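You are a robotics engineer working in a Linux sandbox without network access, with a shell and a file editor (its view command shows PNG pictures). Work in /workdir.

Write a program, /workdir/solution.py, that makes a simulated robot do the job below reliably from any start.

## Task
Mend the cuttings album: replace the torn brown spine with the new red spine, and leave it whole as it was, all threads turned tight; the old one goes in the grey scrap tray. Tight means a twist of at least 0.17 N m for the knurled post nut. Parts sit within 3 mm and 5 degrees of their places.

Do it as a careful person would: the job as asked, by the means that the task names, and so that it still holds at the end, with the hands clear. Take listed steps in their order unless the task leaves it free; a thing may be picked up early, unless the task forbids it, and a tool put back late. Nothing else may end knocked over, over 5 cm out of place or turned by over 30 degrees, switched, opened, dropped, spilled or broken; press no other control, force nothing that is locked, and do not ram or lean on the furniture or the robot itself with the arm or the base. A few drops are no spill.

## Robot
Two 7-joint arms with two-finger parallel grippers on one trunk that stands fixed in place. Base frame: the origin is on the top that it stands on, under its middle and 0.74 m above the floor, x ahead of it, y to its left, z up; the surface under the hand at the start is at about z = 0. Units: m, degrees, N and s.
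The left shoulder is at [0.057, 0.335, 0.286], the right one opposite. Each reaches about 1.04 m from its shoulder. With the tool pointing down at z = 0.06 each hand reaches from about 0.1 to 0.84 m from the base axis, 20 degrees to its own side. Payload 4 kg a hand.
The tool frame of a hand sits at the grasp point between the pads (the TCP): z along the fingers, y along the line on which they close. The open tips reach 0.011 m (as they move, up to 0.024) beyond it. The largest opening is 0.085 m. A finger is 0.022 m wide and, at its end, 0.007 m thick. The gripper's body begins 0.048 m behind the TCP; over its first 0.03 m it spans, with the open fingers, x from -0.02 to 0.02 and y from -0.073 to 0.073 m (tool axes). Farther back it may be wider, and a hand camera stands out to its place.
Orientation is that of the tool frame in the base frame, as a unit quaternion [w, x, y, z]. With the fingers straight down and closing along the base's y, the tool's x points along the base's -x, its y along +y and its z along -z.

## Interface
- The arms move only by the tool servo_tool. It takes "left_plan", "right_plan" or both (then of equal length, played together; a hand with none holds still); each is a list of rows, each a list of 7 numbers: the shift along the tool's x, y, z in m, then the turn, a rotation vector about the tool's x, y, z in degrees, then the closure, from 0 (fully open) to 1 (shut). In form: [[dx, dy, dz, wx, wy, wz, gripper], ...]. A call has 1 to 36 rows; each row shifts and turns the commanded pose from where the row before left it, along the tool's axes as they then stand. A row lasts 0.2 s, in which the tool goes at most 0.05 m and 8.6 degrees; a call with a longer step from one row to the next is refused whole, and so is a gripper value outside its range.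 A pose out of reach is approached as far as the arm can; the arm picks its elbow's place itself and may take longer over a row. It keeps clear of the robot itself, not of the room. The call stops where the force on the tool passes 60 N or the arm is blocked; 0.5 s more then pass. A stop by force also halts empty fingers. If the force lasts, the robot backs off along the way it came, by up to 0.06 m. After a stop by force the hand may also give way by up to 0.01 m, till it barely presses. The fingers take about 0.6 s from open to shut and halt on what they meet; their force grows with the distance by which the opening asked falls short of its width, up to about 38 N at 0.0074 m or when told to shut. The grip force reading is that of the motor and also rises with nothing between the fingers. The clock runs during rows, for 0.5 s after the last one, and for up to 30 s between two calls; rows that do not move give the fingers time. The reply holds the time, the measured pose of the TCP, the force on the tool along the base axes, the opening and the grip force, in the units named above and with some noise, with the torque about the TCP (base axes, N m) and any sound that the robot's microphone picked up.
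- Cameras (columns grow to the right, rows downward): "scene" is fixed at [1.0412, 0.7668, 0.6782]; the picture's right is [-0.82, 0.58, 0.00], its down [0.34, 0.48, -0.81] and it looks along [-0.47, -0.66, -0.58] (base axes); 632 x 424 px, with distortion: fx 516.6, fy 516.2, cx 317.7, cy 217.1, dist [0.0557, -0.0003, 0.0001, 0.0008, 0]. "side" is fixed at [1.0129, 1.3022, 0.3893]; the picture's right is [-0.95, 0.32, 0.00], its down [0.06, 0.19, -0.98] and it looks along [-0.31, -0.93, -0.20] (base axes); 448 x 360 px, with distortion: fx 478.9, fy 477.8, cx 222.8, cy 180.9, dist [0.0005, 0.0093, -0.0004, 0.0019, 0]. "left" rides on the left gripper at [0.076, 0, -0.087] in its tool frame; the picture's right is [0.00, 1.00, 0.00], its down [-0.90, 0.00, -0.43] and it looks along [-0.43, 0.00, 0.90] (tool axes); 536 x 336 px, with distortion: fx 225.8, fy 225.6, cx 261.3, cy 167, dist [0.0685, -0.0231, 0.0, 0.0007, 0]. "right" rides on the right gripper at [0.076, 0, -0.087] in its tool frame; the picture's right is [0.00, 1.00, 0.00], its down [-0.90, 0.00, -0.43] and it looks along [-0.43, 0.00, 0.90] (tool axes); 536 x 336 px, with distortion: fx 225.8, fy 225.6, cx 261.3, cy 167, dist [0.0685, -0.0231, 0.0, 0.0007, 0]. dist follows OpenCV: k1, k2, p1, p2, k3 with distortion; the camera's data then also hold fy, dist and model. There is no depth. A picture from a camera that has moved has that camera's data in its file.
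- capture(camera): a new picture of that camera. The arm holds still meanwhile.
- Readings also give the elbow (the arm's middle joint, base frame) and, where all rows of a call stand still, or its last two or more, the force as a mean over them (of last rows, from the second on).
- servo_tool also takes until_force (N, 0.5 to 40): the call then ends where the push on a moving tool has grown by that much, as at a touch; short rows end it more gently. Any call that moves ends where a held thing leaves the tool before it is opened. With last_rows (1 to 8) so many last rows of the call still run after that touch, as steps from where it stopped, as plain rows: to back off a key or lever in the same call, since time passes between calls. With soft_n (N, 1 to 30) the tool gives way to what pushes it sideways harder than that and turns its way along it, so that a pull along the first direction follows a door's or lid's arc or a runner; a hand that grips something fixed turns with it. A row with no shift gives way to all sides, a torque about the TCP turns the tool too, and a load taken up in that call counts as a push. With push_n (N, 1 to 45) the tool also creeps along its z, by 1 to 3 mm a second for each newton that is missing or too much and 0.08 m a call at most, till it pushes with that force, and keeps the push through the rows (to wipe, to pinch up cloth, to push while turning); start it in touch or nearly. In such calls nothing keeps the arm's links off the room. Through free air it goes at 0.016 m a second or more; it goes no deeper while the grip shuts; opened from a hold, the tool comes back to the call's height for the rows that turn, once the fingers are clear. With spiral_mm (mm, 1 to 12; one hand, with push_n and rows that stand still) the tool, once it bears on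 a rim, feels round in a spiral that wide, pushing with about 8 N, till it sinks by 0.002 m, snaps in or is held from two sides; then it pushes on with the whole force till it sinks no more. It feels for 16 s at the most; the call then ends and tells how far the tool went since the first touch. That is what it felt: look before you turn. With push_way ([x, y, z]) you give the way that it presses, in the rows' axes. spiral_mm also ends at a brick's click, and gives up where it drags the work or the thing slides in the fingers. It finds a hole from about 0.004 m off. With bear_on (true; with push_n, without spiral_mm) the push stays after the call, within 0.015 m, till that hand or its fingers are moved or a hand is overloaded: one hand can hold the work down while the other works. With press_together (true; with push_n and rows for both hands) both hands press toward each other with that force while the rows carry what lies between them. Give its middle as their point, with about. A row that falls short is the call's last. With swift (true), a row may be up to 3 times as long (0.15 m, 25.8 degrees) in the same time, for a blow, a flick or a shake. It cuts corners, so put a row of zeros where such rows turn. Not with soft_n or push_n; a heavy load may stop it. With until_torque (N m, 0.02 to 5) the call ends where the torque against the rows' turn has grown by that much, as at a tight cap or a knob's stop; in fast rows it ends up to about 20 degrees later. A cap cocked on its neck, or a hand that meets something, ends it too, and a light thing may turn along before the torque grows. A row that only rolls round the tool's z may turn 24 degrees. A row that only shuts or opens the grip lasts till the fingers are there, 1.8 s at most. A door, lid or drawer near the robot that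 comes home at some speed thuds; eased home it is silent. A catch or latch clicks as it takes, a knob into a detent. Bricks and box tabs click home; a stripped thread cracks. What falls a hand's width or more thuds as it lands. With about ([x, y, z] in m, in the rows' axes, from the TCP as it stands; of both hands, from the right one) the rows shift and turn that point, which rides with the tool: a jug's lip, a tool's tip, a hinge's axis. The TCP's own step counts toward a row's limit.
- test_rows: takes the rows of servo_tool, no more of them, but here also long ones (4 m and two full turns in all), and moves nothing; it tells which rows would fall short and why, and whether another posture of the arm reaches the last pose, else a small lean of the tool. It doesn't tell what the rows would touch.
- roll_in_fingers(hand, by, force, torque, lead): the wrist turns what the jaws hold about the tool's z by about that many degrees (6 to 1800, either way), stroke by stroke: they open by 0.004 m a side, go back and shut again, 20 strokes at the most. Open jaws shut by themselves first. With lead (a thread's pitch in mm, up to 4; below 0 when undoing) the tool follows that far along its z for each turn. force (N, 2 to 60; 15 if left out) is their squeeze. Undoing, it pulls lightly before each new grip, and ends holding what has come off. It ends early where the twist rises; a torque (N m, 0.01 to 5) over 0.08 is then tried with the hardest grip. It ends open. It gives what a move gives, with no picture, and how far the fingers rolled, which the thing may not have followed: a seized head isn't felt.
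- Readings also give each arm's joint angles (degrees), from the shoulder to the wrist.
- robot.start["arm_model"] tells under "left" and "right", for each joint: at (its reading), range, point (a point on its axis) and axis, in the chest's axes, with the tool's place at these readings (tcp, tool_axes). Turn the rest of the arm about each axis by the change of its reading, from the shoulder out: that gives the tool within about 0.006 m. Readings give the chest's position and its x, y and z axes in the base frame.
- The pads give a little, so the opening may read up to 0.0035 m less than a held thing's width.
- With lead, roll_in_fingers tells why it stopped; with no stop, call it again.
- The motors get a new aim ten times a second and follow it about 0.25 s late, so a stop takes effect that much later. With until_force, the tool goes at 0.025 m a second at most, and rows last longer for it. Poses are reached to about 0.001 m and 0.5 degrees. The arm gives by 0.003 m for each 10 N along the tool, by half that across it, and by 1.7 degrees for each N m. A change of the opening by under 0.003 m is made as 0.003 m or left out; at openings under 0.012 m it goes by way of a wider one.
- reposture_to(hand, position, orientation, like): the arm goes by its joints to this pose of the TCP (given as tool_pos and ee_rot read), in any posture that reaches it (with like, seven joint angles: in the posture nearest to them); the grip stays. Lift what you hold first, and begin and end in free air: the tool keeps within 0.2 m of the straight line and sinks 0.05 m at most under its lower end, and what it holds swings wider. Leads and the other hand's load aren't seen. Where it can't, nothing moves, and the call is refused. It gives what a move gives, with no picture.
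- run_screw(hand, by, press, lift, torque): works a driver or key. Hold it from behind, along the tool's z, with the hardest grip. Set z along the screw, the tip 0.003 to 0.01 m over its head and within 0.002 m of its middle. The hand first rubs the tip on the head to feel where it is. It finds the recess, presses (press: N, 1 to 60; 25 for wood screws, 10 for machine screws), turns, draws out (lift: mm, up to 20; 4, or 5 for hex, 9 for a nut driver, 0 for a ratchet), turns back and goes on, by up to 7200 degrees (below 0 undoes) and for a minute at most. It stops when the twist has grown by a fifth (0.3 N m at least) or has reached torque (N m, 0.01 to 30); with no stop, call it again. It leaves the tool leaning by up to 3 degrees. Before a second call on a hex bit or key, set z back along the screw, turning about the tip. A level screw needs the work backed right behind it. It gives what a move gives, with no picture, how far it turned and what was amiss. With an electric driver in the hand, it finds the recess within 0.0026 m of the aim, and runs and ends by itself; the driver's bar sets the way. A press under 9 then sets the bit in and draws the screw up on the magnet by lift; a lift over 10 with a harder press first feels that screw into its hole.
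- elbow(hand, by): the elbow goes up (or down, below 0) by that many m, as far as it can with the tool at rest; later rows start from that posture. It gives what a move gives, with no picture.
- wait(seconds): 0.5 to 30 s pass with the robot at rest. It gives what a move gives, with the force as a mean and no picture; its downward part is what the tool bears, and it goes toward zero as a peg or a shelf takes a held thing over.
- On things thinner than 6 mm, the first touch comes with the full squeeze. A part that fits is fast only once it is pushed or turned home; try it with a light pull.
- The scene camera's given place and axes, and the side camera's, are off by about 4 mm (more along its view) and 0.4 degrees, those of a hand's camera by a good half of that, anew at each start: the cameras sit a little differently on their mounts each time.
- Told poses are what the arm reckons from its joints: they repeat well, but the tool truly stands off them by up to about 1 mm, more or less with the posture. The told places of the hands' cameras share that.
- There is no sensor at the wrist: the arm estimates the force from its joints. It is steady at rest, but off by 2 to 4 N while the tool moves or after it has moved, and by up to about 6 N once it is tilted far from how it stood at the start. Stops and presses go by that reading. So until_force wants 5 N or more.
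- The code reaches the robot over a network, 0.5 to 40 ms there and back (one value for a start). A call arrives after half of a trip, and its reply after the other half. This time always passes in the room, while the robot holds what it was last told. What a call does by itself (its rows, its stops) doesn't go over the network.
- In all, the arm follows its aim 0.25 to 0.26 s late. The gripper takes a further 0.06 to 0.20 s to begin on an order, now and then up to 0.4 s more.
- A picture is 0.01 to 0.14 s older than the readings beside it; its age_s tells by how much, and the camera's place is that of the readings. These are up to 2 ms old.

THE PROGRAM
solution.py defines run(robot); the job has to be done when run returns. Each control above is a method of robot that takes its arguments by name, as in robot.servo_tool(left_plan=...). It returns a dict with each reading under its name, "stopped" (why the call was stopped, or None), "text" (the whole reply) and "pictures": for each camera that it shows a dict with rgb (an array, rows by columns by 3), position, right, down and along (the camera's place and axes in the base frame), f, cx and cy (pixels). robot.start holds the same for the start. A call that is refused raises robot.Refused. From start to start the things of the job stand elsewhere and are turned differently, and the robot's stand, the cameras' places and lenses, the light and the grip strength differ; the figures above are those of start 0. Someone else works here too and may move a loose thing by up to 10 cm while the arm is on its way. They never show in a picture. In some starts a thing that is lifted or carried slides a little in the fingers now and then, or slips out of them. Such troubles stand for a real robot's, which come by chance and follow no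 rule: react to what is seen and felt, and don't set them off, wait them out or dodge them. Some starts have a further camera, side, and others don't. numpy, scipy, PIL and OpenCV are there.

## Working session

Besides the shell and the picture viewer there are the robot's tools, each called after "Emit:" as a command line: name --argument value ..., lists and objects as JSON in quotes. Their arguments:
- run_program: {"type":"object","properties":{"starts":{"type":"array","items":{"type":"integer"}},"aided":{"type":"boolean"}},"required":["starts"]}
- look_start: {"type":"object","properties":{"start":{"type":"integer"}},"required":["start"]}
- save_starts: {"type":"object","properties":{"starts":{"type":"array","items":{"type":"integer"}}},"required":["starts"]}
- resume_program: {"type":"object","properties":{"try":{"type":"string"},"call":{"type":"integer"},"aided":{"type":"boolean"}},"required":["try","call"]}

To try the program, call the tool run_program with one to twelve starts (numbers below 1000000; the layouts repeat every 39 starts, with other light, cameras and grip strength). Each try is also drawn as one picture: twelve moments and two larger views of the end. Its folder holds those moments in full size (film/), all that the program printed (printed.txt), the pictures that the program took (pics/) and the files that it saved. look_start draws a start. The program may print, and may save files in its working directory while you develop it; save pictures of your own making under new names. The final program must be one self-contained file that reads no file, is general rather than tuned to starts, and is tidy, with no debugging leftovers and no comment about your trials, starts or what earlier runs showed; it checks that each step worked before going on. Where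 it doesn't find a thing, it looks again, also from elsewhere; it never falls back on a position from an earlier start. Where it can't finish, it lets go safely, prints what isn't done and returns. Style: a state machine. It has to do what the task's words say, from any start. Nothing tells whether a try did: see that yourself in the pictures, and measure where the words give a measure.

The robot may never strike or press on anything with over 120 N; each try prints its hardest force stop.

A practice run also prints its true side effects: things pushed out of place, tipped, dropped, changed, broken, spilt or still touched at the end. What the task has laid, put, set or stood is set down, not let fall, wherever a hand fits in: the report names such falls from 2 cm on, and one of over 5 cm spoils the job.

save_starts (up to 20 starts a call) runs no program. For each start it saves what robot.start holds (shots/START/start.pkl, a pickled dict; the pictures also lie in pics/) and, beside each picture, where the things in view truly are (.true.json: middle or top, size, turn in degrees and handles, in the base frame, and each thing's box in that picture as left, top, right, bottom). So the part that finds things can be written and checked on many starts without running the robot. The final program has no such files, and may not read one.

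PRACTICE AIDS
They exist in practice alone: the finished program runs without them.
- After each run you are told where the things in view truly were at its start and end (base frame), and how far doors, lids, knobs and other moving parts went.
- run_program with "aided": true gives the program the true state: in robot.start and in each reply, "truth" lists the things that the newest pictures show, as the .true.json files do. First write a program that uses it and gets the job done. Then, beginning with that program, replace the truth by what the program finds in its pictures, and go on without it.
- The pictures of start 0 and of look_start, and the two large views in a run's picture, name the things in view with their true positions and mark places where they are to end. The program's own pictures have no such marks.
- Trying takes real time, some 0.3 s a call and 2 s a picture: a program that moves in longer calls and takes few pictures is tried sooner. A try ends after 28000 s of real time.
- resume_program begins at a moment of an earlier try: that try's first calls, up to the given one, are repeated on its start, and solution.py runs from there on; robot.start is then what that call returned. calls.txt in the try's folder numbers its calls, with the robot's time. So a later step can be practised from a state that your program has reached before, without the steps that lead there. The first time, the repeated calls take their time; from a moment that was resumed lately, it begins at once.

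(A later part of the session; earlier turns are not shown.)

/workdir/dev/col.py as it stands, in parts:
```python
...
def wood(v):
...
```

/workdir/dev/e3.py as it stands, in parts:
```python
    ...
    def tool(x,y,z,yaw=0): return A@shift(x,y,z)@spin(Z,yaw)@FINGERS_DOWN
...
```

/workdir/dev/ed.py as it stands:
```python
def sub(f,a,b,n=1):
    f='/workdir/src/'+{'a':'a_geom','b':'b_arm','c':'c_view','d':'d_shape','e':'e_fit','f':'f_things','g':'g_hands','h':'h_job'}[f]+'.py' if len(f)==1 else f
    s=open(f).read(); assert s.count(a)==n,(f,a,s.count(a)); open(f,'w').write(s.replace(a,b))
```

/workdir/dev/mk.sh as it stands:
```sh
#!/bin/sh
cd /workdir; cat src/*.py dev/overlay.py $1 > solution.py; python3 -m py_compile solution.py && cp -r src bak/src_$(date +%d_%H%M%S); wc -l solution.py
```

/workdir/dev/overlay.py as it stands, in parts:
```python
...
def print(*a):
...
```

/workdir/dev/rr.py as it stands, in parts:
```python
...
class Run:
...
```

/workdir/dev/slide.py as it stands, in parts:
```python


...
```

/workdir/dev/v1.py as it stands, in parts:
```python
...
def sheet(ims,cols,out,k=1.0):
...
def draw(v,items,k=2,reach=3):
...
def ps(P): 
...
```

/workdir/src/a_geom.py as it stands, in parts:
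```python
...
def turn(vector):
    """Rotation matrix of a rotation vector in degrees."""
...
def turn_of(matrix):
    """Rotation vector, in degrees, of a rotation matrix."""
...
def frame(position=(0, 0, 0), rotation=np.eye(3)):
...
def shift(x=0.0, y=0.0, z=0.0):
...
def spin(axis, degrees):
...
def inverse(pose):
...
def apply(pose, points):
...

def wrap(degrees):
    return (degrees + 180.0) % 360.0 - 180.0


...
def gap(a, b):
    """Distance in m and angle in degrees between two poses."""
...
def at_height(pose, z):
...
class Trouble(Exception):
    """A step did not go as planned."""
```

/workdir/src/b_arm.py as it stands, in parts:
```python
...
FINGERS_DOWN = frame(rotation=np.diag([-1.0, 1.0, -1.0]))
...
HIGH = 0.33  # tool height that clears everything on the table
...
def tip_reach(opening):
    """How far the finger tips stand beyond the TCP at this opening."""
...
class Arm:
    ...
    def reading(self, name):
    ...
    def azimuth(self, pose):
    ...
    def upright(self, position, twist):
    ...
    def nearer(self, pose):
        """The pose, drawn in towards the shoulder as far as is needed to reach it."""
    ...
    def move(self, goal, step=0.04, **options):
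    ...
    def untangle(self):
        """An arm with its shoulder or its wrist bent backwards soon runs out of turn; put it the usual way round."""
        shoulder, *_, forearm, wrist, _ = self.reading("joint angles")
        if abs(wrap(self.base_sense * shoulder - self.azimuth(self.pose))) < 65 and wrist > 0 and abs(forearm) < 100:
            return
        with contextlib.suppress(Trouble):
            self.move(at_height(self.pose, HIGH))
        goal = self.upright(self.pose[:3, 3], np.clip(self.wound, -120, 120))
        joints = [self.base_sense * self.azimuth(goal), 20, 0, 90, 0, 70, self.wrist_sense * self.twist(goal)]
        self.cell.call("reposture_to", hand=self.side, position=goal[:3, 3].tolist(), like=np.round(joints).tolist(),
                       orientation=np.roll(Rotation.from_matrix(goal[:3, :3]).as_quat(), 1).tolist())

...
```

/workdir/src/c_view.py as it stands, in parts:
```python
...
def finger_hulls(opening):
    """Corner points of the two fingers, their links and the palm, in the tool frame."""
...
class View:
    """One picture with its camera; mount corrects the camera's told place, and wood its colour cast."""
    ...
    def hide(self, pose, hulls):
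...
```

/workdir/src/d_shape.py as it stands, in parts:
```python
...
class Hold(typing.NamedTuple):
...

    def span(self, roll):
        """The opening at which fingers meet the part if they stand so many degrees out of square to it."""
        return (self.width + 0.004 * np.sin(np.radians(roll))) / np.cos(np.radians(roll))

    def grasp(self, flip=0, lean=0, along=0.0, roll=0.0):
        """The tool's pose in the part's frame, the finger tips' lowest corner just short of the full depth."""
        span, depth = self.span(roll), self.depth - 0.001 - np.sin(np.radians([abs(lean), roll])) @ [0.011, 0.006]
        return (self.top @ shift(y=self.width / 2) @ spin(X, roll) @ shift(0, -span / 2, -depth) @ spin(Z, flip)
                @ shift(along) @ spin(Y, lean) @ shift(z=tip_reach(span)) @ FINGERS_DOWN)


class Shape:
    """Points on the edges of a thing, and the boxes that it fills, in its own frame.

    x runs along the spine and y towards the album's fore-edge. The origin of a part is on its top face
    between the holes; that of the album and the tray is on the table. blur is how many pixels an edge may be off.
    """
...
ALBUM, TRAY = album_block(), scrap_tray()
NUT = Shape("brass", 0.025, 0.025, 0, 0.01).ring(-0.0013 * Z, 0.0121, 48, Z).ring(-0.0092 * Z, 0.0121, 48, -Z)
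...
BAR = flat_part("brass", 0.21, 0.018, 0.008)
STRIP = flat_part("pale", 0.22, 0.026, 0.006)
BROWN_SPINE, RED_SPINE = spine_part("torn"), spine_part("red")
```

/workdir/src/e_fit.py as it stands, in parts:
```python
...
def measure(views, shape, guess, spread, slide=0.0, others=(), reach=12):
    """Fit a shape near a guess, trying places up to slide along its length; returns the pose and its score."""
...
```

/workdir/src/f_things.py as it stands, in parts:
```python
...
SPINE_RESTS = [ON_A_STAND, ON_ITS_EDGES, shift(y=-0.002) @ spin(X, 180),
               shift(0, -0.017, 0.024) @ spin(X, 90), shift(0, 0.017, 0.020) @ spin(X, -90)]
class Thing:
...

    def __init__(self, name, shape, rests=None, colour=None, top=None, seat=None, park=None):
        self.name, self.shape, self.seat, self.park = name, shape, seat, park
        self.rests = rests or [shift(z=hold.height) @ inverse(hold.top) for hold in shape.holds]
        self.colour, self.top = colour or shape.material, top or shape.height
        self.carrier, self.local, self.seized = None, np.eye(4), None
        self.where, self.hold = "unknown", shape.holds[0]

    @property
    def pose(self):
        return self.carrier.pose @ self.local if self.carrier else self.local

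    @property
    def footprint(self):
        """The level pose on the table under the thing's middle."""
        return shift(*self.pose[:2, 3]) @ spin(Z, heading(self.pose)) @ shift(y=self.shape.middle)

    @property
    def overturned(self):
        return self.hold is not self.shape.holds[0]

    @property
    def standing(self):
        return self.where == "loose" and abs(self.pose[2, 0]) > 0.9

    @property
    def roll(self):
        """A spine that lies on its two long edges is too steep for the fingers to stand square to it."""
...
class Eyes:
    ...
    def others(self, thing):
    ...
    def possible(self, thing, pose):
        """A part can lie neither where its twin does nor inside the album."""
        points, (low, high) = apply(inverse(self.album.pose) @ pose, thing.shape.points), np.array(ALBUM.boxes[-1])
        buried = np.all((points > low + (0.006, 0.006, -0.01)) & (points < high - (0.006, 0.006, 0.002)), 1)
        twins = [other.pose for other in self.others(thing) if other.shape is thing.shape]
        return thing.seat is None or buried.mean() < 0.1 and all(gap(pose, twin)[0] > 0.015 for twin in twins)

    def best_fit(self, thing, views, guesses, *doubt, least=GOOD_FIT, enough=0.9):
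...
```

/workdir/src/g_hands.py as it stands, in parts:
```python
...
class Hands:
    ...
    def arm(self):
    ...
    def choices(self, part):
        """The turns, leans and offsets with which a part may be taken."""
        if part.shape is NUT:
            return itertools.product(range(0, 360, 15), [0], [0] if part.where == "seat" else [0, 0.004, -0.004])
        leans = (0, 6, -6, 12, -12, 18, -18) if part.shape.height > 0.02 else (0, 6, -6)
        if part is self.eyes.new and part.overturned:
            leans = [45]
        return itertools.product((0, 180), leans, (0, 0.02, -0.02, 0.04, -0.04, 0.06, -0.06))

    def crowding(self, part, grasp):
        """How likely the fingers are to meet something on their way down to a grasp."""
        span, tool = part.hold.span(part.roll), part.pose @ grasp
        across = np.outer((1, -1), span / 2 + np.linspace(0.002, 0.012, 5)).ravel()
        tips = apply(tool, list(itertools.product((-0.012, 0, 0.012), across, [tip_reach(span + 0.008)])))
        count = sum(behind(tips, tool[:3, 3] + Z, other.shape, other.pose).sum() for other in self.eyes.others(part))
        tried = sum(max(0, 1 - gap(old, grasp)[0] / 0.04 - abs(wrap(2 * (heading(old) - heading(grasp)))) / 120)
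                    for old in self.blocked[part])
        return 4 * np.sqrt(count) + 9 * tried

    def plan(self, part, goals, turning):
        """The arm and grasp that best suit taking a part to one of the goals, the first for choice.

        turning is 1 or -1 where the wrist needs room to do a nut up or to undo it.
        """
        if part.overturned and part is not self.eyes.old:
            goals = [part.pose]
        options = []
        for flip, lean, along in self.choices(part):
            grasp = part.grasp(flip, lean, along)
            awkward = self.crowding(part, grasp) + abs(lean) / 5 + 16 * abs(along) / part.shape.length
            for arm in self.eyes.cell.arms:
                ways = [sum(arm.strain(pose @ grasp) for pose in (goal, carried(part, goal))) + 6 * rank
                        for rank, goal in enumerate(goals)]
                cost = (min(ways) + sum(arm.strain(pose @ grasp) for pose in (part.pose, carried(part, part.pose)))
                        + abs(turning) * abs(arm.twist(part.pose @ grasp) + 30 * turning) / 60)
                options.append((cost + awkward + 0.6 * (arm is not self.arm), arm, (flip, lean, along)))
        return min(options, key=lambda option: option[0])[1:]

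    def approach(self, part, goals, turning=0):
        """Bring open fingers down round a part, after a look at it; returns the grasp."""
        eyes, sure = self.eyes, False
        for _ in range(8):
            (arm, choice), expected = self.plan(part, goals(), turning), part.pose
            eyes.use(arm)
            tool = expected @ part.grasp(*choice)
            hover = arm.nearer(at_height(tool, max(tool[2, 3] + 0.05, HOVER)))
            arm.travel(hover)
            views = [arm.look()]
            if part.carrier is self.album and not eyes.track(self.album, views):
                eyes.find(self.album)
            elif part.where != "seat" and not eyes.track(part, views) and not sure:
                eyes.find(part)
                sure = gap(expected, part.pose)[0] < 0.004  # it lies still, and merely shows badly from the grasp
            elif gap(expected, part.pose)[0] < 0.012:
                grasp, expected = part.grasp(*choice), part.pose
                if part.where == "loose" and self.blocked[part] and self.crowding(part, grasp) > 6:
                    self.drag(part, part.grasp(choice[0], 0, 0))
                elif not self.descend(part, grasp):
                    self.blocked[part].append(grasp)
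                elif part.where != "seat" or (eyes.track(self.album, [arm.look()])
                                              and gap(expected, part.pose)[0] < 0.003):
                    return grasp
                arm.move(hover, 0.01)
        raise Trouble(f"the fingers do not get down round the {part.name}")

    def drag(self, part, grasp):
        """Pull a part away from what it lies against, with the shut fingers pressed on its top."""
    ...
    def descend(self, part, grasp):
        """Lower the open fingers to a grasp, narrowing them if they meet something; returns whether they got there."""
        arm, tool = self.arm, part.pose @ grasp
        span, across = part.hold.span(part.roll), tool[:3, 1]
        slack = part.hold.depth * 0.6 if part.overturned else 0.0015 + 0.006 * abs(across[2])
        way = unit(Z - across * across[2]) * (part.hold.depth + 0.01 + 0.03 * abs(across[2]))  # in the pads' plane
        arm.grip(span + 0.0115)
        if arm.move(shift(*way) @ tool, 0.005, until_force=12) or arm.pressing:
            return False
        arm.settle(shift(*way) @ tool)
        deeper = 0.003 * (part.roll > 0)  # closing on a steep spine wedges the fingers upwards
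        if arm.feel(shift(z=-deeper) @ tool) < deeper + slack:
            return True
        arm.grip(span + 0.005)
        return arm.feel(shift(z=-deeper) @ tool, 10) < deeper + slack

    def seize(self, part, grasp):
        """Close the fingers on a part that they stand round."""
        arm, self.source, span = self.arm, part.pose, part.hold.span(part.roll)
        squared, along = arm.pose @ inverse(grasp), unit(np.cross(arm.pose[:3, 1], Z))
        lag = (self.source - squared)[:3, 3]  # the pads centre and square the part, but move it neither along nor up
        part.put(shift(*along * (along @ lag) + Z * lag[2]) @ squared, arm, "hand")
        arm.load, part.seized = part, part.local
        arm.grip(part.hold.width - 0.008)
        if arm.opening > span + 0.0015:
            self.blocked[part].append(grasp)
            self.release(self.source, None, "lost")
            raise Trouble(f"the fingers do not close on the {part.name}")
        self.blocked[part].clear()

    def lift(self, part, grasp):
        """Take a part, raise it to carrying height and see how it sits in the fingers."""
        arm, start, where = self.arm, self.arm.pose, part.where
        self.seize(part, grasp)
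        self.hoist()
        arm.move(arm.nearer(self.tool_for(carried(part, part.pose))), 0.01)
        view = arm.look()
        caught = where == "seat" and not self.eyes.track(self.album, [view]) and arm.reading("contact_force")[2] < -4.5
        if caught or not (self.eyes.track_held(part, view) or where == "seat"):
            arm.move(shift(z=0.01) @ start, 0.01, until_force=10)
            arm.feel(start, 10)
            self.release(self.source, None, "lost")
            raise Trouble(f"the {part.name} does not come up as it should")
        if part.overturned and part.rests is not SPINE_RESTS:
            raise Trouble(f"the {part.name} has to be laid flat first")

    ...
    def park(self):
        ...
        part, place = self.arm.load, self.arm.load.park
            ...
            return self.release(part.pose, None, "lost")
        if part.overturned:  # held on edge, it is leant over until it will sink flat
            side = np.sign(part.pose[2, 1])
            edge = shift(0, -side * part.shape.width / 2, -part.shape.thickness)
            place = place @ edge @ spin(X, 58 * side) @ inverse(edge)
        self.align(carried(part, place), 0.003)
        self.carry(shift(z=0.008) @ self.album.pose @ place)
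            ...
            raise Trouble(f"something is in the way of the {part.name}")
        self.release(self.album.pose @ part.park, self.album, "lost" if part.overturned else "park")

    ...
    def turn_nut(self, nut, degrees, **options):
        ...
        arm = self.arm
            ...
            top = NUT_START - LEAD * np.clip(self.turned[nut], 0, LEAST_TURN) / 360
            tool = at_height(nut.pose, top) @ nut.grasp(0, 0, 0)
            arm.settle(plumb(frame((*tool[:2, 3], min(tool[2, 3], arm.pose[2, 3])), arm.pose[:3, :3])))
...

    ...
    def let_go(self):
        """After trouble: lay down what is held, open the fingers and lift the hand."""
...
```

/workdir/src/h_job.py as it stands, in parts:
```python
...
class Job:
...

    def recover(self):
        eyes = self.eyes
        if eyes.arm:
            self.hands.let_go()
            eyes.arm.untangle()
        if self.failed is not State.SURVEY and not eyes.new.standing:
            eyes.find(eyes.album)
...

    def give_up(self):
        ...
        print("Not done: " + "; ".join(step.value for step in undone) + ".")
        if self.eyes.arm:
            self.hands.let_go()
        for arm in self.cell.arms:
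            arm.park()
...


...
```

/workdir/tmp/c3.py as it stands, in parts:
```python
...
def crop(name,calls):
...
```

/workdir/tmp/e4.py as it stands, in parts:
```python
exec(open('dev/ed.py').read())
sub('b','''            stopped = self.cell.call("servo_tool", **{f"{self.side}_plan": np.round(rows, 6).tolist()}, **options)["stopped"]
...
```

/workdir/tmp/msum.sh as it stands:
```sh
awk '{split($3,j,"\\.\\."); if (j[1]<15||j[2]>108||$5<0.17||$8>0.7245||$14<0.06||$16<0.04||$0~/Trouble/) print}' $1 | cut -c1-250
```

```bash
cd /workdir && awk '$2>1080' runs/046_start2023/calls.txt | awk '{printf "%s:%s:%s ", $1,$2,substr($4,1,3)}' | cut -c1-3500; echo; python - <<'E'
exec(open('/workdir/dev/rr.py').read())
fs=sorted(glob.glob('runs/046_start2023/pics/*_left.json'),key=lambda f:int(os.path.basename(f).split('_')[0]))
R=Run('047_start2023'); d=[d for d in R.v.values() if d['side']=='left'][-1]; C=inverse(d['tool'])@d['told']
for f in fs[-62:]:
    j=json.load(open(f)); T=frame(j['position'],turn(turn_of(np.c_[j['right'],j['down'],j['along']])))@inverse(C)
    print(os.path.basename(f)[:3],ps(T@FINGERS_DOWN))
E
```

```text
378:1080.8:ser 379:1081.5:ser 380:1081.5:cap 381:1082.3:ser 382:1083.0:ser 383:1083.7:ser 384:1084.5:ser 385:1085.2:ser 386:1086.0:ser 387:1086.1:cap 388:1086.9:ser 389:1087.6:ser 390:1088.3:ser 391:1089.0:ser 392:1089.0:cap 393:1089.9:ser 394:1090.6:ser 395:1091.3:ser 396:1092.0:ser 397:1092.0:cap 398:1093.0:ser 399:1093.7:ser 400:1094.4:ser 401:1095.2:ser 402:1095.9:ser 403:1095.9:cap 404:1096.8:ser 405:1097.6:ser 406:1098.3:ser 407:1099.0:ser 408:1103.7:ser 409:1104.7:ser 410:1106.7:ser 411:1106.7:cap 412:1107.8:ser 413:1108.5:ser 414:1108.5:cap 415:1109.5:ser 416:1111.4:ser 417:1112.2:ser 418:1112.9:ser 419:1113.6:ser 420:1114.3:ser 421:1116.6:ser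 422:1117.7:ser 423:1122.3:ser 424:1123.0:ser 425:1123.0:cap 426:1124.1:ser 427:1124.8:ser 428:1125.5:ser 429:1126.2:ser 430:1127.0:ser 431:1127.7:ser 432:1127.7:cap 433:1128.5:ser 434:1129.2:ser 435:1129.9:ser 436:1130.7:ser 437:1131.4:ser 438:1132.1:ser 439:1132.1:cap 440:1132.9:ser 441:1133.6:ser 442:1134.3:ser 443:1135.1:ser 444:1135.8:ser 445:1136.7:ser 446:1137.6:ser 447:1139.0:ser 448:1140.0:ser 449:1141.5:ser 450:1142.9:ser 451:1144.2:ser 452:1144.2:cap 453:1145.7:ser 454:1147.1:ser 455:1148.4:ser 456:1149.3:ser 457:1149.3:cap 458:1150.5:ser 459:1152.0:ser 460:1153.4:ser 461:1154.7:ser 462:1155.4:ser 463:1155.4:cap 464:1157.0:ser 465:1158.3:ser 466:1159.6:ser 467:1160.5:ser 468:1160.5:cap 469:1162.3:ser 470:1163.0:ser 471:1163.0:cap 472:1164.0:ser 473:1166.2:ser 474:1167.4:ser 475:1168.3:ser 476:1169.5:ser 477:1171.1:ser 478:1172.6:ser 479:1174.1:ser 480:1174.1:cap 481:1175.6:ser 482:1177.2:ser 483:1178.7:ser 484:1179.7:ser 485:1179.7:cap 486:1181.8:ser 487:1183.5:ser 488:1185.4:ser 489:1187.0:ser 490:1188.8:ser 491:1189.6:ser 492:1189.7:cap 493:1191.1:ser 494:1193.0:ser 495:1194.2:ser 496:1195.1:ser 497:1196.3:ser 498:1198.0:ser 499:1199.5:ser 500:1201.0:ser 501:1201.7:ser 502:1201.8:cap 503:1203.3:ser 504:1204.6:ser 505:1205.9:ser 506:1206.9:ser 507:1206.9:cap 508:1208.8:ser 509:1209.5:ser 510:1209.5:cap 511:1210.8:ser 512:1212.3:ser 513:1213.5:ser 514:1214.4:ser 515:1215.6:ser 516:1217.1:ser 517:1218.6:ser 518:1220.1:ser 519:1220.1:cap 520:1221.7:ser 521:1223.0:ser 522:1224.3:ser 523:1225.2:ser 524:1225.2:cap 525:1227.3:ser 526:1229.3:ser 527:1231.2:ser 528:1232.7:ser 529:1234.4:ser 530:1235.2:ser 531:1235.2:cap 532:1236.6:ser 533:1238.0:ser 534:1239.2:ser 535:1240.1:ser 536:1241.2:ser 537:1243.1:ser 538:1244.6:ser 539:1246.1:ser 540:1246.8:ser 541:1246.9:cap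 542:1248.4:ser 543:1249.7:ser 544:1251.0:ser 545:1252.0:ser 546:1252.0:cap 547:1253.8:ser 548:1254.6:ser 549:1254.6:cap 550:1255.9:ser 551:1257.8:ser 552:1259.0:ser 553:1259.9:ser 554:1261.0:ser 555:1262.6:ser 556:1263.7:elb 557:1265.5:ser 558:1267.0:ser 559:1267.7:ser 560:1267.7:cap 561:1269.2:ser 562:1270.6:ser 563:1271.9:ser 564:1272.8:ser 565:1272.8:cap 566:1274.9:ser 567:1276.6:ser 568:1278.3:ser 569:1279.8:ser 570:1281.4:ser 571:1282.1:ser 572:1282.1:cap 573:1283.4:ser 574:1284.7:ser 575:1286.0:ser 576:1286.9:ser 577:1288.0:ser 578:1289.7:ser 579:1291.2:ser 580:1293.0:ser 581:1293.0:cap 582:1294.5:ser 583:1295.8:ser 584:1297.3:ser 585:1298.2:ser 586:1298.2:cap 587:1300.1:ser 588:1300.8:ser 589:1300.8:cap 590:1301.6:ser 591:1302.9:ser 592:1304.1:ser 593:1305.0:ser 594:1306.0:ser 595:1307.5:ser 596:1309.0:ser 597:1310.7:ser 598:1310.7:cap 599:1312.3:ser 600:1313.6:ser 601:1315.0:ser 602:1316.0:ser 603:1316.0:cap 604:1318.2:ser 605:1319.9:ser 606:1321.8:ser 607:1323.5:ser 608:1325.2:ser 609:1325.9:ser 610:1326.0:cap 611:1

168  554.31   30.33 139.46  yaw   87.96 pitch  0.10 roll  -0.17
173  609.41  -44.53 199.33  yaw -162.78 pitch  0.04 roll  -0.22
179  629.01   -8.41 140.54  yaw  107.72 pitch -0.12 roll  -0.12
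182  639.88  -36.00 130.36  yaw  118.18 pitch  0.56 roll  -0.40
190  638.68  -36.04  78.23  yaw  118.18 pitch  0.03 roll   0.23
208  637.95  -37.80  95.85  yaw  -40.78 pitch  0.01 roll   0.34
220  542.60  -42.00  96.68  yaw  118.68 pitch  0.08 roll  -0.06
225  542.27  -42.13 110.37  yaw  118.65 pitch  0.08 roll  -0.01
229  642.49   38.33 121.30  yaw   88.50 pitch  0.13 roll   0.24
237  641.54   38.34  70.62  yaw   89.01 pitch -0.26 roll  -0.04
241  641.93   38.34  96.87  yaw   89.01 pitch  0.08 roll   0.37
248  510.37   42.33  96.21  yaw   88.75 pitch -1.22 roll  -0.47
254  510.43   42.22 110.19  yaw   89.27 pitch -0.91 roll   0.01
257  642.60   38.66 115.03  yaw   88.63 pitch  0.11 roll   0.11
265  642.75   39.11  65.17  yaw   89.05 pitch  0.09 roll  -0.34
269  642.27   38.79  96.45  yaw   89.02 pitch  0.10 roll  -0.28
276  579.51   41.11  97.04  yaw   89.13 pitch  0.03 roll  -0.06
281  579.72   41.16 110.33  yaw   89.10 pitch  0.12 roll  -0.24
335  626.97  336.66 199.57  yaw -176.97 pitch  0.09 roll  -0.10
341  614.37  345.35 140.25  yaw  -86.97 pitch  0.33 roll   0.25
349  624.45  337.23  93.63  yaw   92.70 pitch -0.53 roll  19.91
361  619.33  337.63 114.55  yaw   92.54 pitch  0.19 roll -20.19
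368  626.43   57.93 114.14  yaw   88.27 pitch  1.52 roll -14.29
383  629.37   60.56 132.58  yaw  -91.44 pitch  0.09 roll   4.14
394  629.85   57.95 120.20  yaw  -90.54 pitch  0.21 roll   0.23
405  642.49   38.84 120.48  yaw   88.40 pitch  0.84 roll   0.03
413  643.82   38.62  88.33  yaw   88.86 pitch  0.71 roll  -1.57
421  644.66   39.54  89.54  yaw   88.73 pitch  1.08 roll  -1.56
426  643.43   39.25  89.75  yaw   88.94 pitch  0.69 roll  -1.65
431  643.90   40.62  89.17  yaw   88.95 pitch  1.05 roll  -1.24
437  643.88   39.03  89.71  yaw   88.91 pitch  0.64 roll  -1.52
445  642.81   39.15 108.83  yaw   88.81 pitch  0.95 roll  -1.66
448  580.01   39.98 106.42  yaw   89.20 pitch  0.12 roll   0.14
459  580.23   39.11  96.65  yaw   89.18 pitch  0.10 roll   0.15
466  642.46   38.91  91.47  yaw   88.78 pitch  0.15 roll   0.21
473  640.57   37.88  90.91  yaw   89.24 pitch  0.05 roll   0.07
487  564.82   42.40 198.87  yaw  178.74 pitch  0.23 roll   0.08
492  556.55   30.02 140.11  yaw   88.86 pitch -0.18 roll   0.29
498  652.43   40.12 199.27  yaw  178.77 pitch  0.24 roll  -0.15
503  642.39   28.50 140.21  yaw   88.99 pitch -0.10 roll  -0.06
506  631.08  108.97 128.24  yaw   91.65 pitch  6.77 roll  22.99
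515  564.76   41.58 199.33  yaw  178.36 pitch  0.04 roll  -0.30
520  555.54   29.19 139.48  yaw   88.40 pitch  0.22 roll   0.28
527  629.45  109.63 128.00  yaw  -88.22 pitch -7.57 roll -22.79
538  564.66   42.20 199.46  yaw  178.55 pitch  0.32 roll  -0.02
543  555.60   30.11 139.90  yaw   88.91 pitch -0.17 roll   0.21
546  627.51  108.54 128.91  yaw   92.15 pitch  6.34 roll  23.99
555  564.66   41.87 199.05  yaw  178.56 pitch -0.28 roll  -0.12
560  555.43   30.66 140.57  yaw   88.61 pitch  0.31 roll   0.17
567  624.69  109.98 128.57  yaw  -88.31 pitch -6.68 roll -23.59
577  564.72   41.30 199.81  yaw  178.58 pitch  0.36 roll  -0.05
582  555.49   29.21 140.85  yaw   88.67 pitch -0.05 roll  -0.04
585  625.81  109.45 127.51  yaw   92.12 pitch  6.28 roll  24.22
597  565.52   42.05 199.10  yaw  178.47 pitch  0.29 roll   0.02
602  555.02   29.91 138.85  yaw   88.64 pitch  0.02 roll   0.17
609  623.51  111.00 129.33  yaw  -88.00 pitch -6.85 roll -24.06
618  564.69   42.37 200.27  yaw  178.65 pitch  0.08 roll   0.11
623  555.06   29.39 140.09  yaw   89.02 pitch -0.09 roll   0.34
626  625.72  108.80 128.27  yaw   92.19 pitch  6.68 roll  24.25
635  565.35   42.03 199.90  yaw  178.46 pitch  0.37 roll  -0.22
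640  555.92   30.84 140.20  yaw   88.68 pitch -0.01 roll  -0.20
647  624.60  110.29 128.74  yaw  -88.10 pitch -6.74 roll -23.88
```

```bash
cd /workdir && python - <<'E'
exec(open('/workdir/dev/rr.py').read())
R=Run('047_start2023'); d=[d for d in R.v.values() if d['side']=='left'][-1]; C=inverse(d['tool'])@d['told']
A=[f['pose'] for k,c,f in R.rec if k=='fit' and f['shape']=='ALBUM' and f['score']>.8][-1]
def V(n,op=.038):
    j=json.load(open(f'runs/046_start2023/pics/{n}_left.json')); j['rgb']=np.array(Image.open(f'runs/046_start2023/pics/{n}_left.png').convert('RGB'))
    v=View(j,d['mount'],R.wood['left']); return v.hide(v.told@inverse(C),finger_hulls(op))
vs=[V(498),V(503)]
A,s=measure([V(487),V(492)],ALBUM,A,[.003,.003,.0005,0,0,1.5]); print(ps(A),s)
oth=[(ALBUM,A),(RED_SPINE,A@shift(z=.04))]
P,s=measure(vs,STRIP,A@shift(z=.066),[.01,.008,.008,12,4,4],.024,oth); print(ps(inverse(A)@P),s)
ims=[draw(v,[(STRIP,P,oth)],3).crop((300,100,1300,900)) for v in vs+[V(506),V(473)]]
sheet(ims,2,'tmp/w2.png',.8)
E
```

```text
 641.62   40.14  -0.28  yaw   88.65 pitch  0.00 roll   0.00 0.7063062112691997
  -1.11   -2.92  62.89  yaw    0.80 pitch  1.02 roll  15.33 0.9640016262891353
```

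View /workdir/tmp/w2.png

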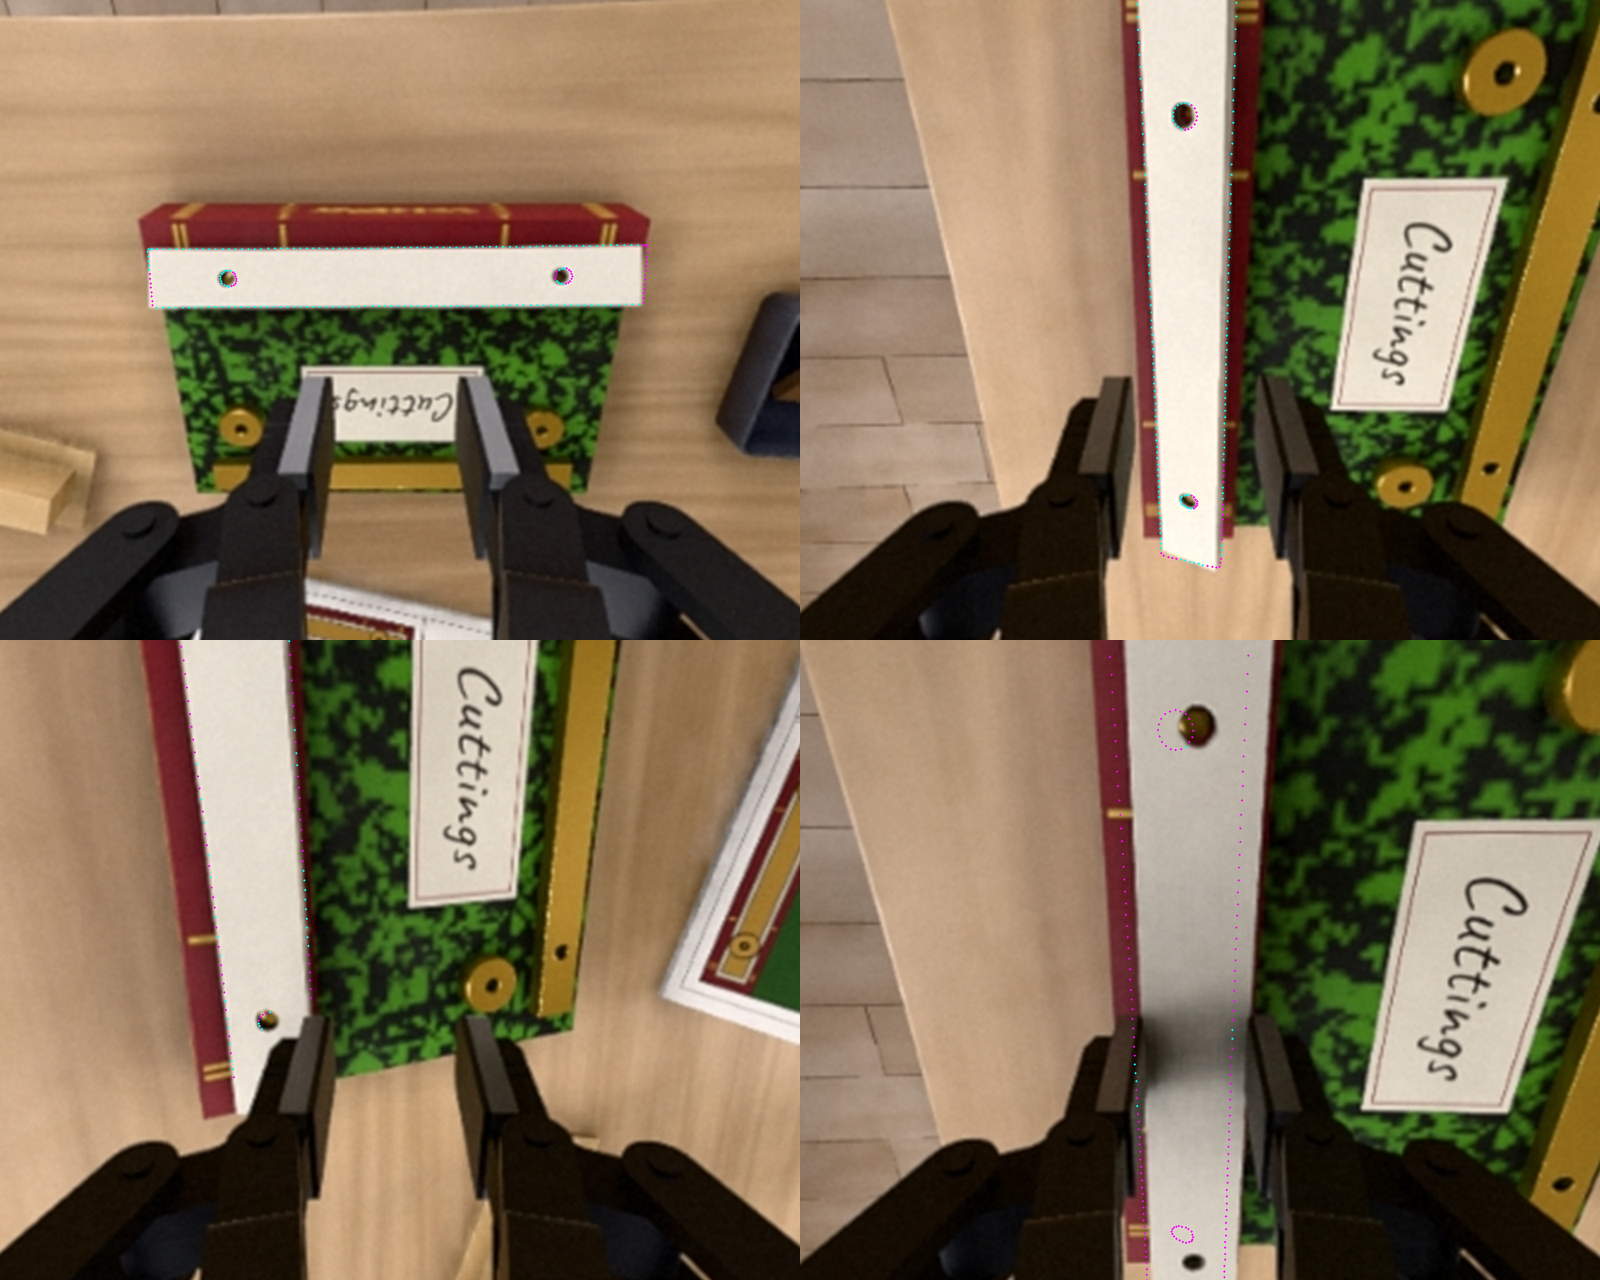

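```bash
cd /workdir && python - <<'E'
exec(open('dev/ed.py').read())
# 1: not inside the table
sub('f','''        """A part can lie neither where its twin does nor inside the album."""
        points, (low, high) = apply(inverse(self.album.pose) @ pose, thing.shape.points), np.array(ALBUM.boxes[-1])
        buried = np.all((points > low + (0.006, 0.006, -0.01)) & (points < high - (0.006, 0.006, 0.002)), 1)
        twins = [other.pose for other in self.others(thing) if other.shape is thing.shape]
        return thing.seat is None or buried.mean() < 0.1 and all(gap(pose, twin)[0] > 0.015 for twin in twins)
''','''        """A part can lie neither where its twin does nor inside the album or the table."""
        points, (low, high) = apply(inverse(self.album.pose) @ pose, thing.shape.points), np.array(ALBUM.boxes[-1])
        buried = np.all((points > low + (0.006, 0.006, -0.01)) & (points < high - (0.006, 0.006, 0.002)), 1)
        apart = all(gap(pose, other.pose)[0] > 0.015 for other in self.others(thing) if other.shape is thing.shape)
        return thing.seat is None or apart and buried.mean() < 0.1 and points[:, 2].min() > -0.009
''')
# 2: a sloping flat part may be taken out of square
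sub('d','''    def span(self, roll):
        """The opening at which fingers meet the part if they stand so many degrees out of square to it."""
        return (self.width + 0.004 * np.sin(np.radians(roll))) / np.cos(np.radians(roll))

    def grasp(self, flip=0, lean=0, along=0.0, roll=0.0):
        """The tool's pose in the part's frame, the finger tips' lowest corner just short of the full depth."""
        span, depth = self.span(roll), self.depth - 0.001 - np.sin(np.radians([abs(lean), roll])) @ [0.011, 0.006]
        return (self.top @ shift(y=self.width / 2) @ spin(X, roll) @ shift(0, -span / 2, -depth) @ spin(Z, flip)
                @ shift(along) @ spin(Y, lean) @ shift(z=tip_reach(span)) @ FINGERS_DOWN)
''','''    def span(self, roll):
        """The opening at which fingers meet the part if they stand so many degrees out of square to it."""
        angle = np.radians(abs(roll))
        return self.width * np.cos(angle) + min(self.height, self.width * np.tan(angle) + 0.0045) * np.sin(angle)

    def grasp(self, flip=0, lean=0, along=0.0, roll=0.0):
        """The tool's pose in the part's frame, the finger tips' lowest corner just short of the full depth."""
        span, depth = self.span(roll), self.depth - 0.001 - np.abs(np.sin(np.radians([lean, roll]))) @ [0.011, 0.006]
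        half = np.copysign(0.5, roll)
        return (self.top @ shift(y=half * self.width) @ spin(X, roll) @ shift(0, -half * span, -depth) @ spin(Z, flip)
                @ shift(along) @ spin(Y, lean) @ shift(z=tip_reach(span)) @ FINGERS_DOWN)

    def roll(self, grasp):
        """How many degrees out of square the fingers stand at a grasp."""
        return abs(slope(inverse(self.top) @ grasp))
''')
sub('a','''def wrap(degrees):''','''def slope(pose):
    """By how many degrees the pose's y axis points downwards."""
    return np.degrees(np.arcsin(np.clip(-pose[2, 1], -1, 1)))


def wrap(degrees):''')
sub('f','''    @property
    def roll(self):
        """A spine that lies on its two long edges is too steep for the fingers to stand square to it."""
        slope = np.degrees(np.arcsin(np.clip(-self.pose[2, 1], -1, 1)))
        return 0.0 if self.overturned else float(np.interp(slope, [15, 35, 42, 54], [0, 20, 20, 34]))

    def grasp(self, flip, lean, along):
        return self.hold.grasp(flip, lean, along, self.roll)
''','''    @property
    def skew(self):
        """By how many degrees a flat part was rolled against the fingers when they closed on it."""
        return slope(self.seized) if self.shape in (BAR, STRIP) else 0.0

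    def grasp(self, flip=0, lean=0, along=0.0, skew=0):
        """The fingers may stand up to skew degrees out of square to a sloping part; to a steep spine they have to."""
        fall = 0.0 if self.overturned else slope(self.pose)
        if self.rests is SPINE_RESTS:
            return self.hold.grasp(flip, lean, along, np.interp(fall, [15, 35, 42, 54], [0, 20, 20, 34]))
        return self.hold.grasp(flip, lean, along, np.clip(fall, -skew, skew))
''')
sub('g','''        """The turns, leans and offsets with which a part may be taken."""
        if part.shape is NUT:
            return itertools.product(range(0, 360, 15), [0], [0] if part.where == "seat" else [0, 0.004, -0.004])
''','''        """The turns, leans, offsets and skews with which a part may be taken."""
        if part.shape is NUT:
            return itertools.product(range(0, 360, 15), [0], [0] if part.where == "seat" else [0, 0.004, -0.004], [0])
''')
sub('g','''        return itertools.product((0, 180), leans, (0, 0.02, -0.02, 0.04, -0.04, 0.06, -0.06))
''','''        skews = (0, 25) if part.shape in (BAR, STRIP) and abs(slope(part.pose)) > 10 else [0]
        return itertools.product((0, 180), leans, (0, 0.02, -0.02, 0.04, -0.04, 0.06, -0.06), skews)
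''')
sub('g','''        span, tool = part.hold.span(part.roll), part.pose @ grasp''','''        span, tool = part.hold.span(part.hold.roll(grasp)), part.pose @ grasp''')
sub('g','''        for flip, lean, along in self.choices(part):
            grasp = part.grasp(flip, lean, along)
            awkward = self.crowding(part, grasp) + abs(lean) / 5 + 16 * abs(along) / part.shape.length
''','''        for flip, lean, along, skew in self.choices(part):
            grasp = part.grasp(flip, lean, along, skew)
            awkward = self.crowding(part, grasp) + (abs(lean) + skew) / 5 + 16 * abs(along) / part.shape.length
''')
sub('g','''arm, (flip, lean, along)))''','''arm, (flip, lean, along, skew)))''')
sub('g','''self.drag(part, part.grasp(choice[0], 0, 0))''','''self.drag(part, part.grasp(choice[0]))''')
sub('g','''        arm, tool = self.arm, part.pose @ grasp
        span, across = part.hold.span(part.roll), tool[:3, 1]
''','''        arm, tool, roll = self.arm, part.pose @ grasp, part.hold.roll(grasp)
        span, across = part.hold.span(roll), tool[:3, 1]
''')
sub('g','''deeper = 0.003 * (part.roll > 0)  # closing on a steep spine wedges the fingers upwards''','''deeper = 0.003 * (roll > 1)  # closing on a slope wedges the fingers upwards''')
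sub('g','''self.arm, part.pose, part.hold.span(part.roll)''','''self.arm, part.pose, part.hold.span(part.hold.roll(grasp))''')
sub('g','''        if part.overturned and part.rests is not SPINE_RESTS:
            raise Trouble(f"the {part.name} has to be laid flat first")''','''        if abs(part.skew) > 5:
            raise Trouble(f"the {part.name} has to be laid flat first")''')
sub('g','''        if part.overturned:  # held on edge, it is leant over until it will sink flat
            side = np.sign(part.pose[2, 1])
            edge = shift(0, -side * part.shape.width / 2, -part.shape.thickness)
            place = place @ edge @ spin(X, 58 * side) @ inverse(edge)
''','''        askew = abs(part.skew) > 5
        if askew:  # it is set on its lower edge, leaning so far that it will sink flat
            edge = shift(0, -np.sign(part.skew) * part.shape.width / 2, -part.shape.thickness)
            place = place @ edge @ spin(X, np.clip(part.skew, -58, 58)) @ inverse(edge)
''')
sub('g','''"lost" if part.overturned else "park")''','''"lost" if askew else "park")''')
sub('g','''nut.grasp(0, 0, 0)''','''nut.grasp()''')
# 3: a wrist at its limit
sub('b','''        """An arm with its shoulder or its wrist bent backwards soon runs out of turn; put it the usual way round."""
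        shoulder, *_, forearm, wrist, _ = self.reading("joint angles")
        if abs(wrap(self.base_sense * shoulder - self.azimuth(self.pose))) < 65 and wrist > 0 and abs(forearm) < 100:
            return
        with contextlib.suppress(Trouble):
            self.move(at_height(self.pose, HIGH))
        goal = self.upright(self.pose[:3, 3], np.clip(self.wound, -120, 120))
''','''        """An arm with a joint bent backwards or to its limit soon gets stuck; put it the usual way round."""
        shoulder, *_, forearm, wrist, _ = self.reading("joint angles")
        aside = wrap(self.base_sense * shoulder - self.azimuth(self.pose))
        if abs(aside) < 65 and abs(forearm) < 100 and 0 < wrist < 110:
            return
        with contextlib.suppress(Trouble):
            self.move(at_height(self.pose, HIGH))
        goal = self.nearer(self.upright((*self.pose[:2, 3], HIGH), np.clip(self.wound, -120, 120)))
''')
sub('h','''    def recover(self):
        eyes = self.eyes
        if eyes.arm:
            self.hands.let_go()
            eyes.arm.untangle()
        if''','''    def free_hand(self):
        if self.eyes.arm:
            try:
                self.hands.let_go()
            finally:
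                self.eyes.arm.untangle()

    def recover(self):
        eyes = self.eyes
        self.free_hand()
        if''')
sub('h','''        if self.eyes.arm:
            self.hands.let_go()
        for arm''','''        self.free_hand()
        for arm''')
E
grep -n "slope\|\.roll\b" src/*.py dev/*.py | cut -c1-170; awk 'length>120' src/*.py
```

```text
src/a_geom.py:57:def slope(pose):
src/b_arm.py:230:                       orientation=np.roll(Rotation.from_matrix(goal[:3, :3]).as_quat(), 1).tolist())
src/d_shape.py:33:        return abs(slope(inverse(self.top) @ grasp))
src/d_shape.py:71:        for before, corner, after in zip(np.roll(section, 1, 0), section, np.roll(section, -1, 0)):
src/e_fit.py:28:        slopes = np.stack([view.project(self.points + 1e-4 * axis) - self.pixels for axis in np.eye(3)], -1) / 1e-4
src/e_fit.py:29:        along, out = (np.einsum("nik,nk->ni", slopes, way[keep] @ rotation.T)
src/e_fit.py:33:        self.gradient = np.einsum("ni,nik->nk", self.normals, slopes)
src/f_things.py:49:        return slope(self.seized) if self.shape in (BAR, STRIP) else 0.0
src/f_things.py:53:        fall = 0.0 if self.overturned else slope(self.pose)
src/f_things.py:189:        for floor, slopes in floors:
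src/f_things.py:195:                    for yaw, slope, rest in itertools.product(turns, slopes, thing.rests):
src/f_things.py:196:                        yield at_height(spot, floor) @ spin(Z, yaw) @ spin(Y, slope) @ rest
src/g_hands.py:37:        skews = (0, 25) if part.shape in (BAR, STRIP) and abs(slope(part.pose)) > 10 else [0]
src/g_hands.py:42:        span, tool = part.hold.span(part.hold.roll(grasp)), part.pose @ grasp
src/g_hands.py:115:        arm, tool, roll = self.arm, part.pose @ grasp, part.hold.roll(grasp)
src/g_hands.py:123:        deeper = 0.003 * (roll > 1)  # closing on a slope wedges the fingers upwards
src/g_hands.py:131:        arm, self.source, span = self.arm, part.pose, part.hold.span(part.hold.roll(grasp))
src/g_hands.py:308:        rolled, stopped = arm.roll(degrees, lead=np.copysign(1000 * LEAD, degrees), **options)
dev/mock.py:44:        s.P[hand]=frame(position,Rotation.from_quat(np.roll(orientation,-1)).as_matrix()); s.J[hand]=None; s.check(hand); s.notes.append('REPOSTURE'); retu
dev/slide.py:9:    if not part.standing and not part.overturned and part.roll < 1 and not (part.shape is NUT and part.where == 'seat') and r.random() < (0.9 if part.shape
```

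```bash
cd /workdir && python - <<'E'
exec(open('dev/ed.py').read())
sub('f','for floor, slopes in floors:','for floor, pitches in floors:')
sub('f','for yaw, slope, rest in itertools.product(turns, slopes, thing.rests):','for yaw, pitch, rest in itertools.product(turns, pitches, thing.rests):')
sub('f','spin(Y, slope) @ rest','spin(Y, pitch) @ rest')
sub('dev/slide.py','part.roll < 1','abs(slope(part.pose)) < 15')
E
python dev/mkresume.py 047_start2023 452 FIT_STRIP left 'parked(*e.nuts, e.bar); seated(e.new); e.old.put(shift(.556,-.312,.018) @ spin(Z, 85), None, "tray"); e.tray.put(shift(.546,-.311) @ spin(Z, 85), None, "loose"); e.strip.put(e.album.pose @ shift(z=.07), None, "lost"); job.do_up_nuts = lambda: State.DONE' && sh dev/mk.sh dev/resume.py && (timeout 560 python dev/mock.py > tmp/mock.out 2>&1; sh tmp/msum.sh tmp/mock.out) | tail -20
```

```text
1713 solution.py
19 J6 41..99 oth 0.22 t887 long 0.713 short 0.343 tw 115 base 0.27 leaf 0.03 ham 0.08 wall 0.12 nut:l nut:l bar:l str:l bro:l red:l str:l bar:l nut:l nut:l 
23 J6 18..102 oth 0.27 t960 long 0.724 short 0.323 tw 122 base 0.30 leaf 0.02 ham 0.30 wall 0.20 nut:r nut:r bar:r str:r bro:r red:ld20 red:r str:r bar:r nut:r nut:r {'eaflet': 'FIT_SPINE'}
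```

Emit:
resume_program --try "046_start2023" --call 452 --aided false

```text
start 2023: the program ran to its end; ended at 1251 s after 104 calls; force stops 0; side effects: none; picture: runs/048_start2023/film.png
truly, at the start (base frame, m): green album block middle [0.572, 0.038, 0.03], turned 88.0 degrees; new red spine middle [0.611, 0.335, 0.007], turned -88.0 degrees; packing strip middle [0.638, 0.036, 0.043], turned 88.0 degrees; brass clamp bar middle [0.638, 0.036, 0.05], turned 88.0 degrees; knurled post nut middle [0.635, -0.039, 0.059], turned 88.0 degrees; knurled post nut middle [0.641, 0.111, 0.059], turned 88.0 degrees; torn brown spine middle [0.64, 0.036, 0.023], turned 88.0 degrees; grey scrap tray top [0.546, -0.311, 0.004], turned 85.0 degrees; album leaflet middle [0.243, 0.001, 0.133], turned 71.0 degrees; spine rest middle [0.511, 0.347, 0.018], turned 68.0 degrees; grey scrap tray middle [0.546, -0.311, 0.015], turned 85.0 degrees; small yellow t-shirt middle [0.302, -0.503, 0.043], its own corners (two of the hem, then the upper outer ends) [[0.365, -0.515, 0.007], [0.286, -0.527, 0.007], [0.279, -0.435, 0.026], [0.357, -0.56, 0.006]], the middle of its top edge [0.211, -0.449, 0.006], 15% lying open; small linen hamper middle [0.305, -0.502, 0.045], turned 90.0 degrees
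truly, at the end (base frame, m): green album block middle [0.573, 0.038, 0.03], turned 89.0 degrees; new red spine middle [0.641, 0.036, 0.023], turned 89.0 degrees; packing strip middle [0.639, 0.037, 0.043], turned 88.0 degrees; brass clamp bar middle [0.639, 0.037, 0.05], turned 89.0 degrees; knurled post nut middle [0.541, -0.045, 0.037], turned 73.0 degrees; knurled post nut middle [0.546, 0.124, 0.037], turned 88.0 degrees; torn brown spine middle [0.556, -0.312, 0.008], turned 85.0 degrees; grey scrap tray top [0.546, -0.311, 0.004], turned 85.0 degrees; spine rest middle [0.511, 0.347, 0.018], turned 69.0 degrees; small yellow t-shirt middle [0.302, -0.503, 0.043], its own corners (two of the hem, then the upper outer ends) [[0.365, -0.515, 0.007], [0.286, -0.527, 0.007], [0.279, -0.435, 0.026], [0.357, -0.56, 0.006]], the middle of its top edge [0.211, -0.449, 0.006], 15% lying open; small linen hamper middle [0.305, -0.502, 0.045], turned 90.0 degrees; album leaflet middle [0.243, 0.001, 0.133], turned 71.0 degrees; grey scrap tray middle [0.546, -0.311, 0.015], turned 85.0 degrees; black recorder knob middle [0.512, 0.062, -0.252], turned 90.0 degrees; cream recorder knob middle [0.512, 0.114, -0.252], turned 90.0 degrees; head cover middle [0.505, -0.06, -0.249], turned 90.0 degrees
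```

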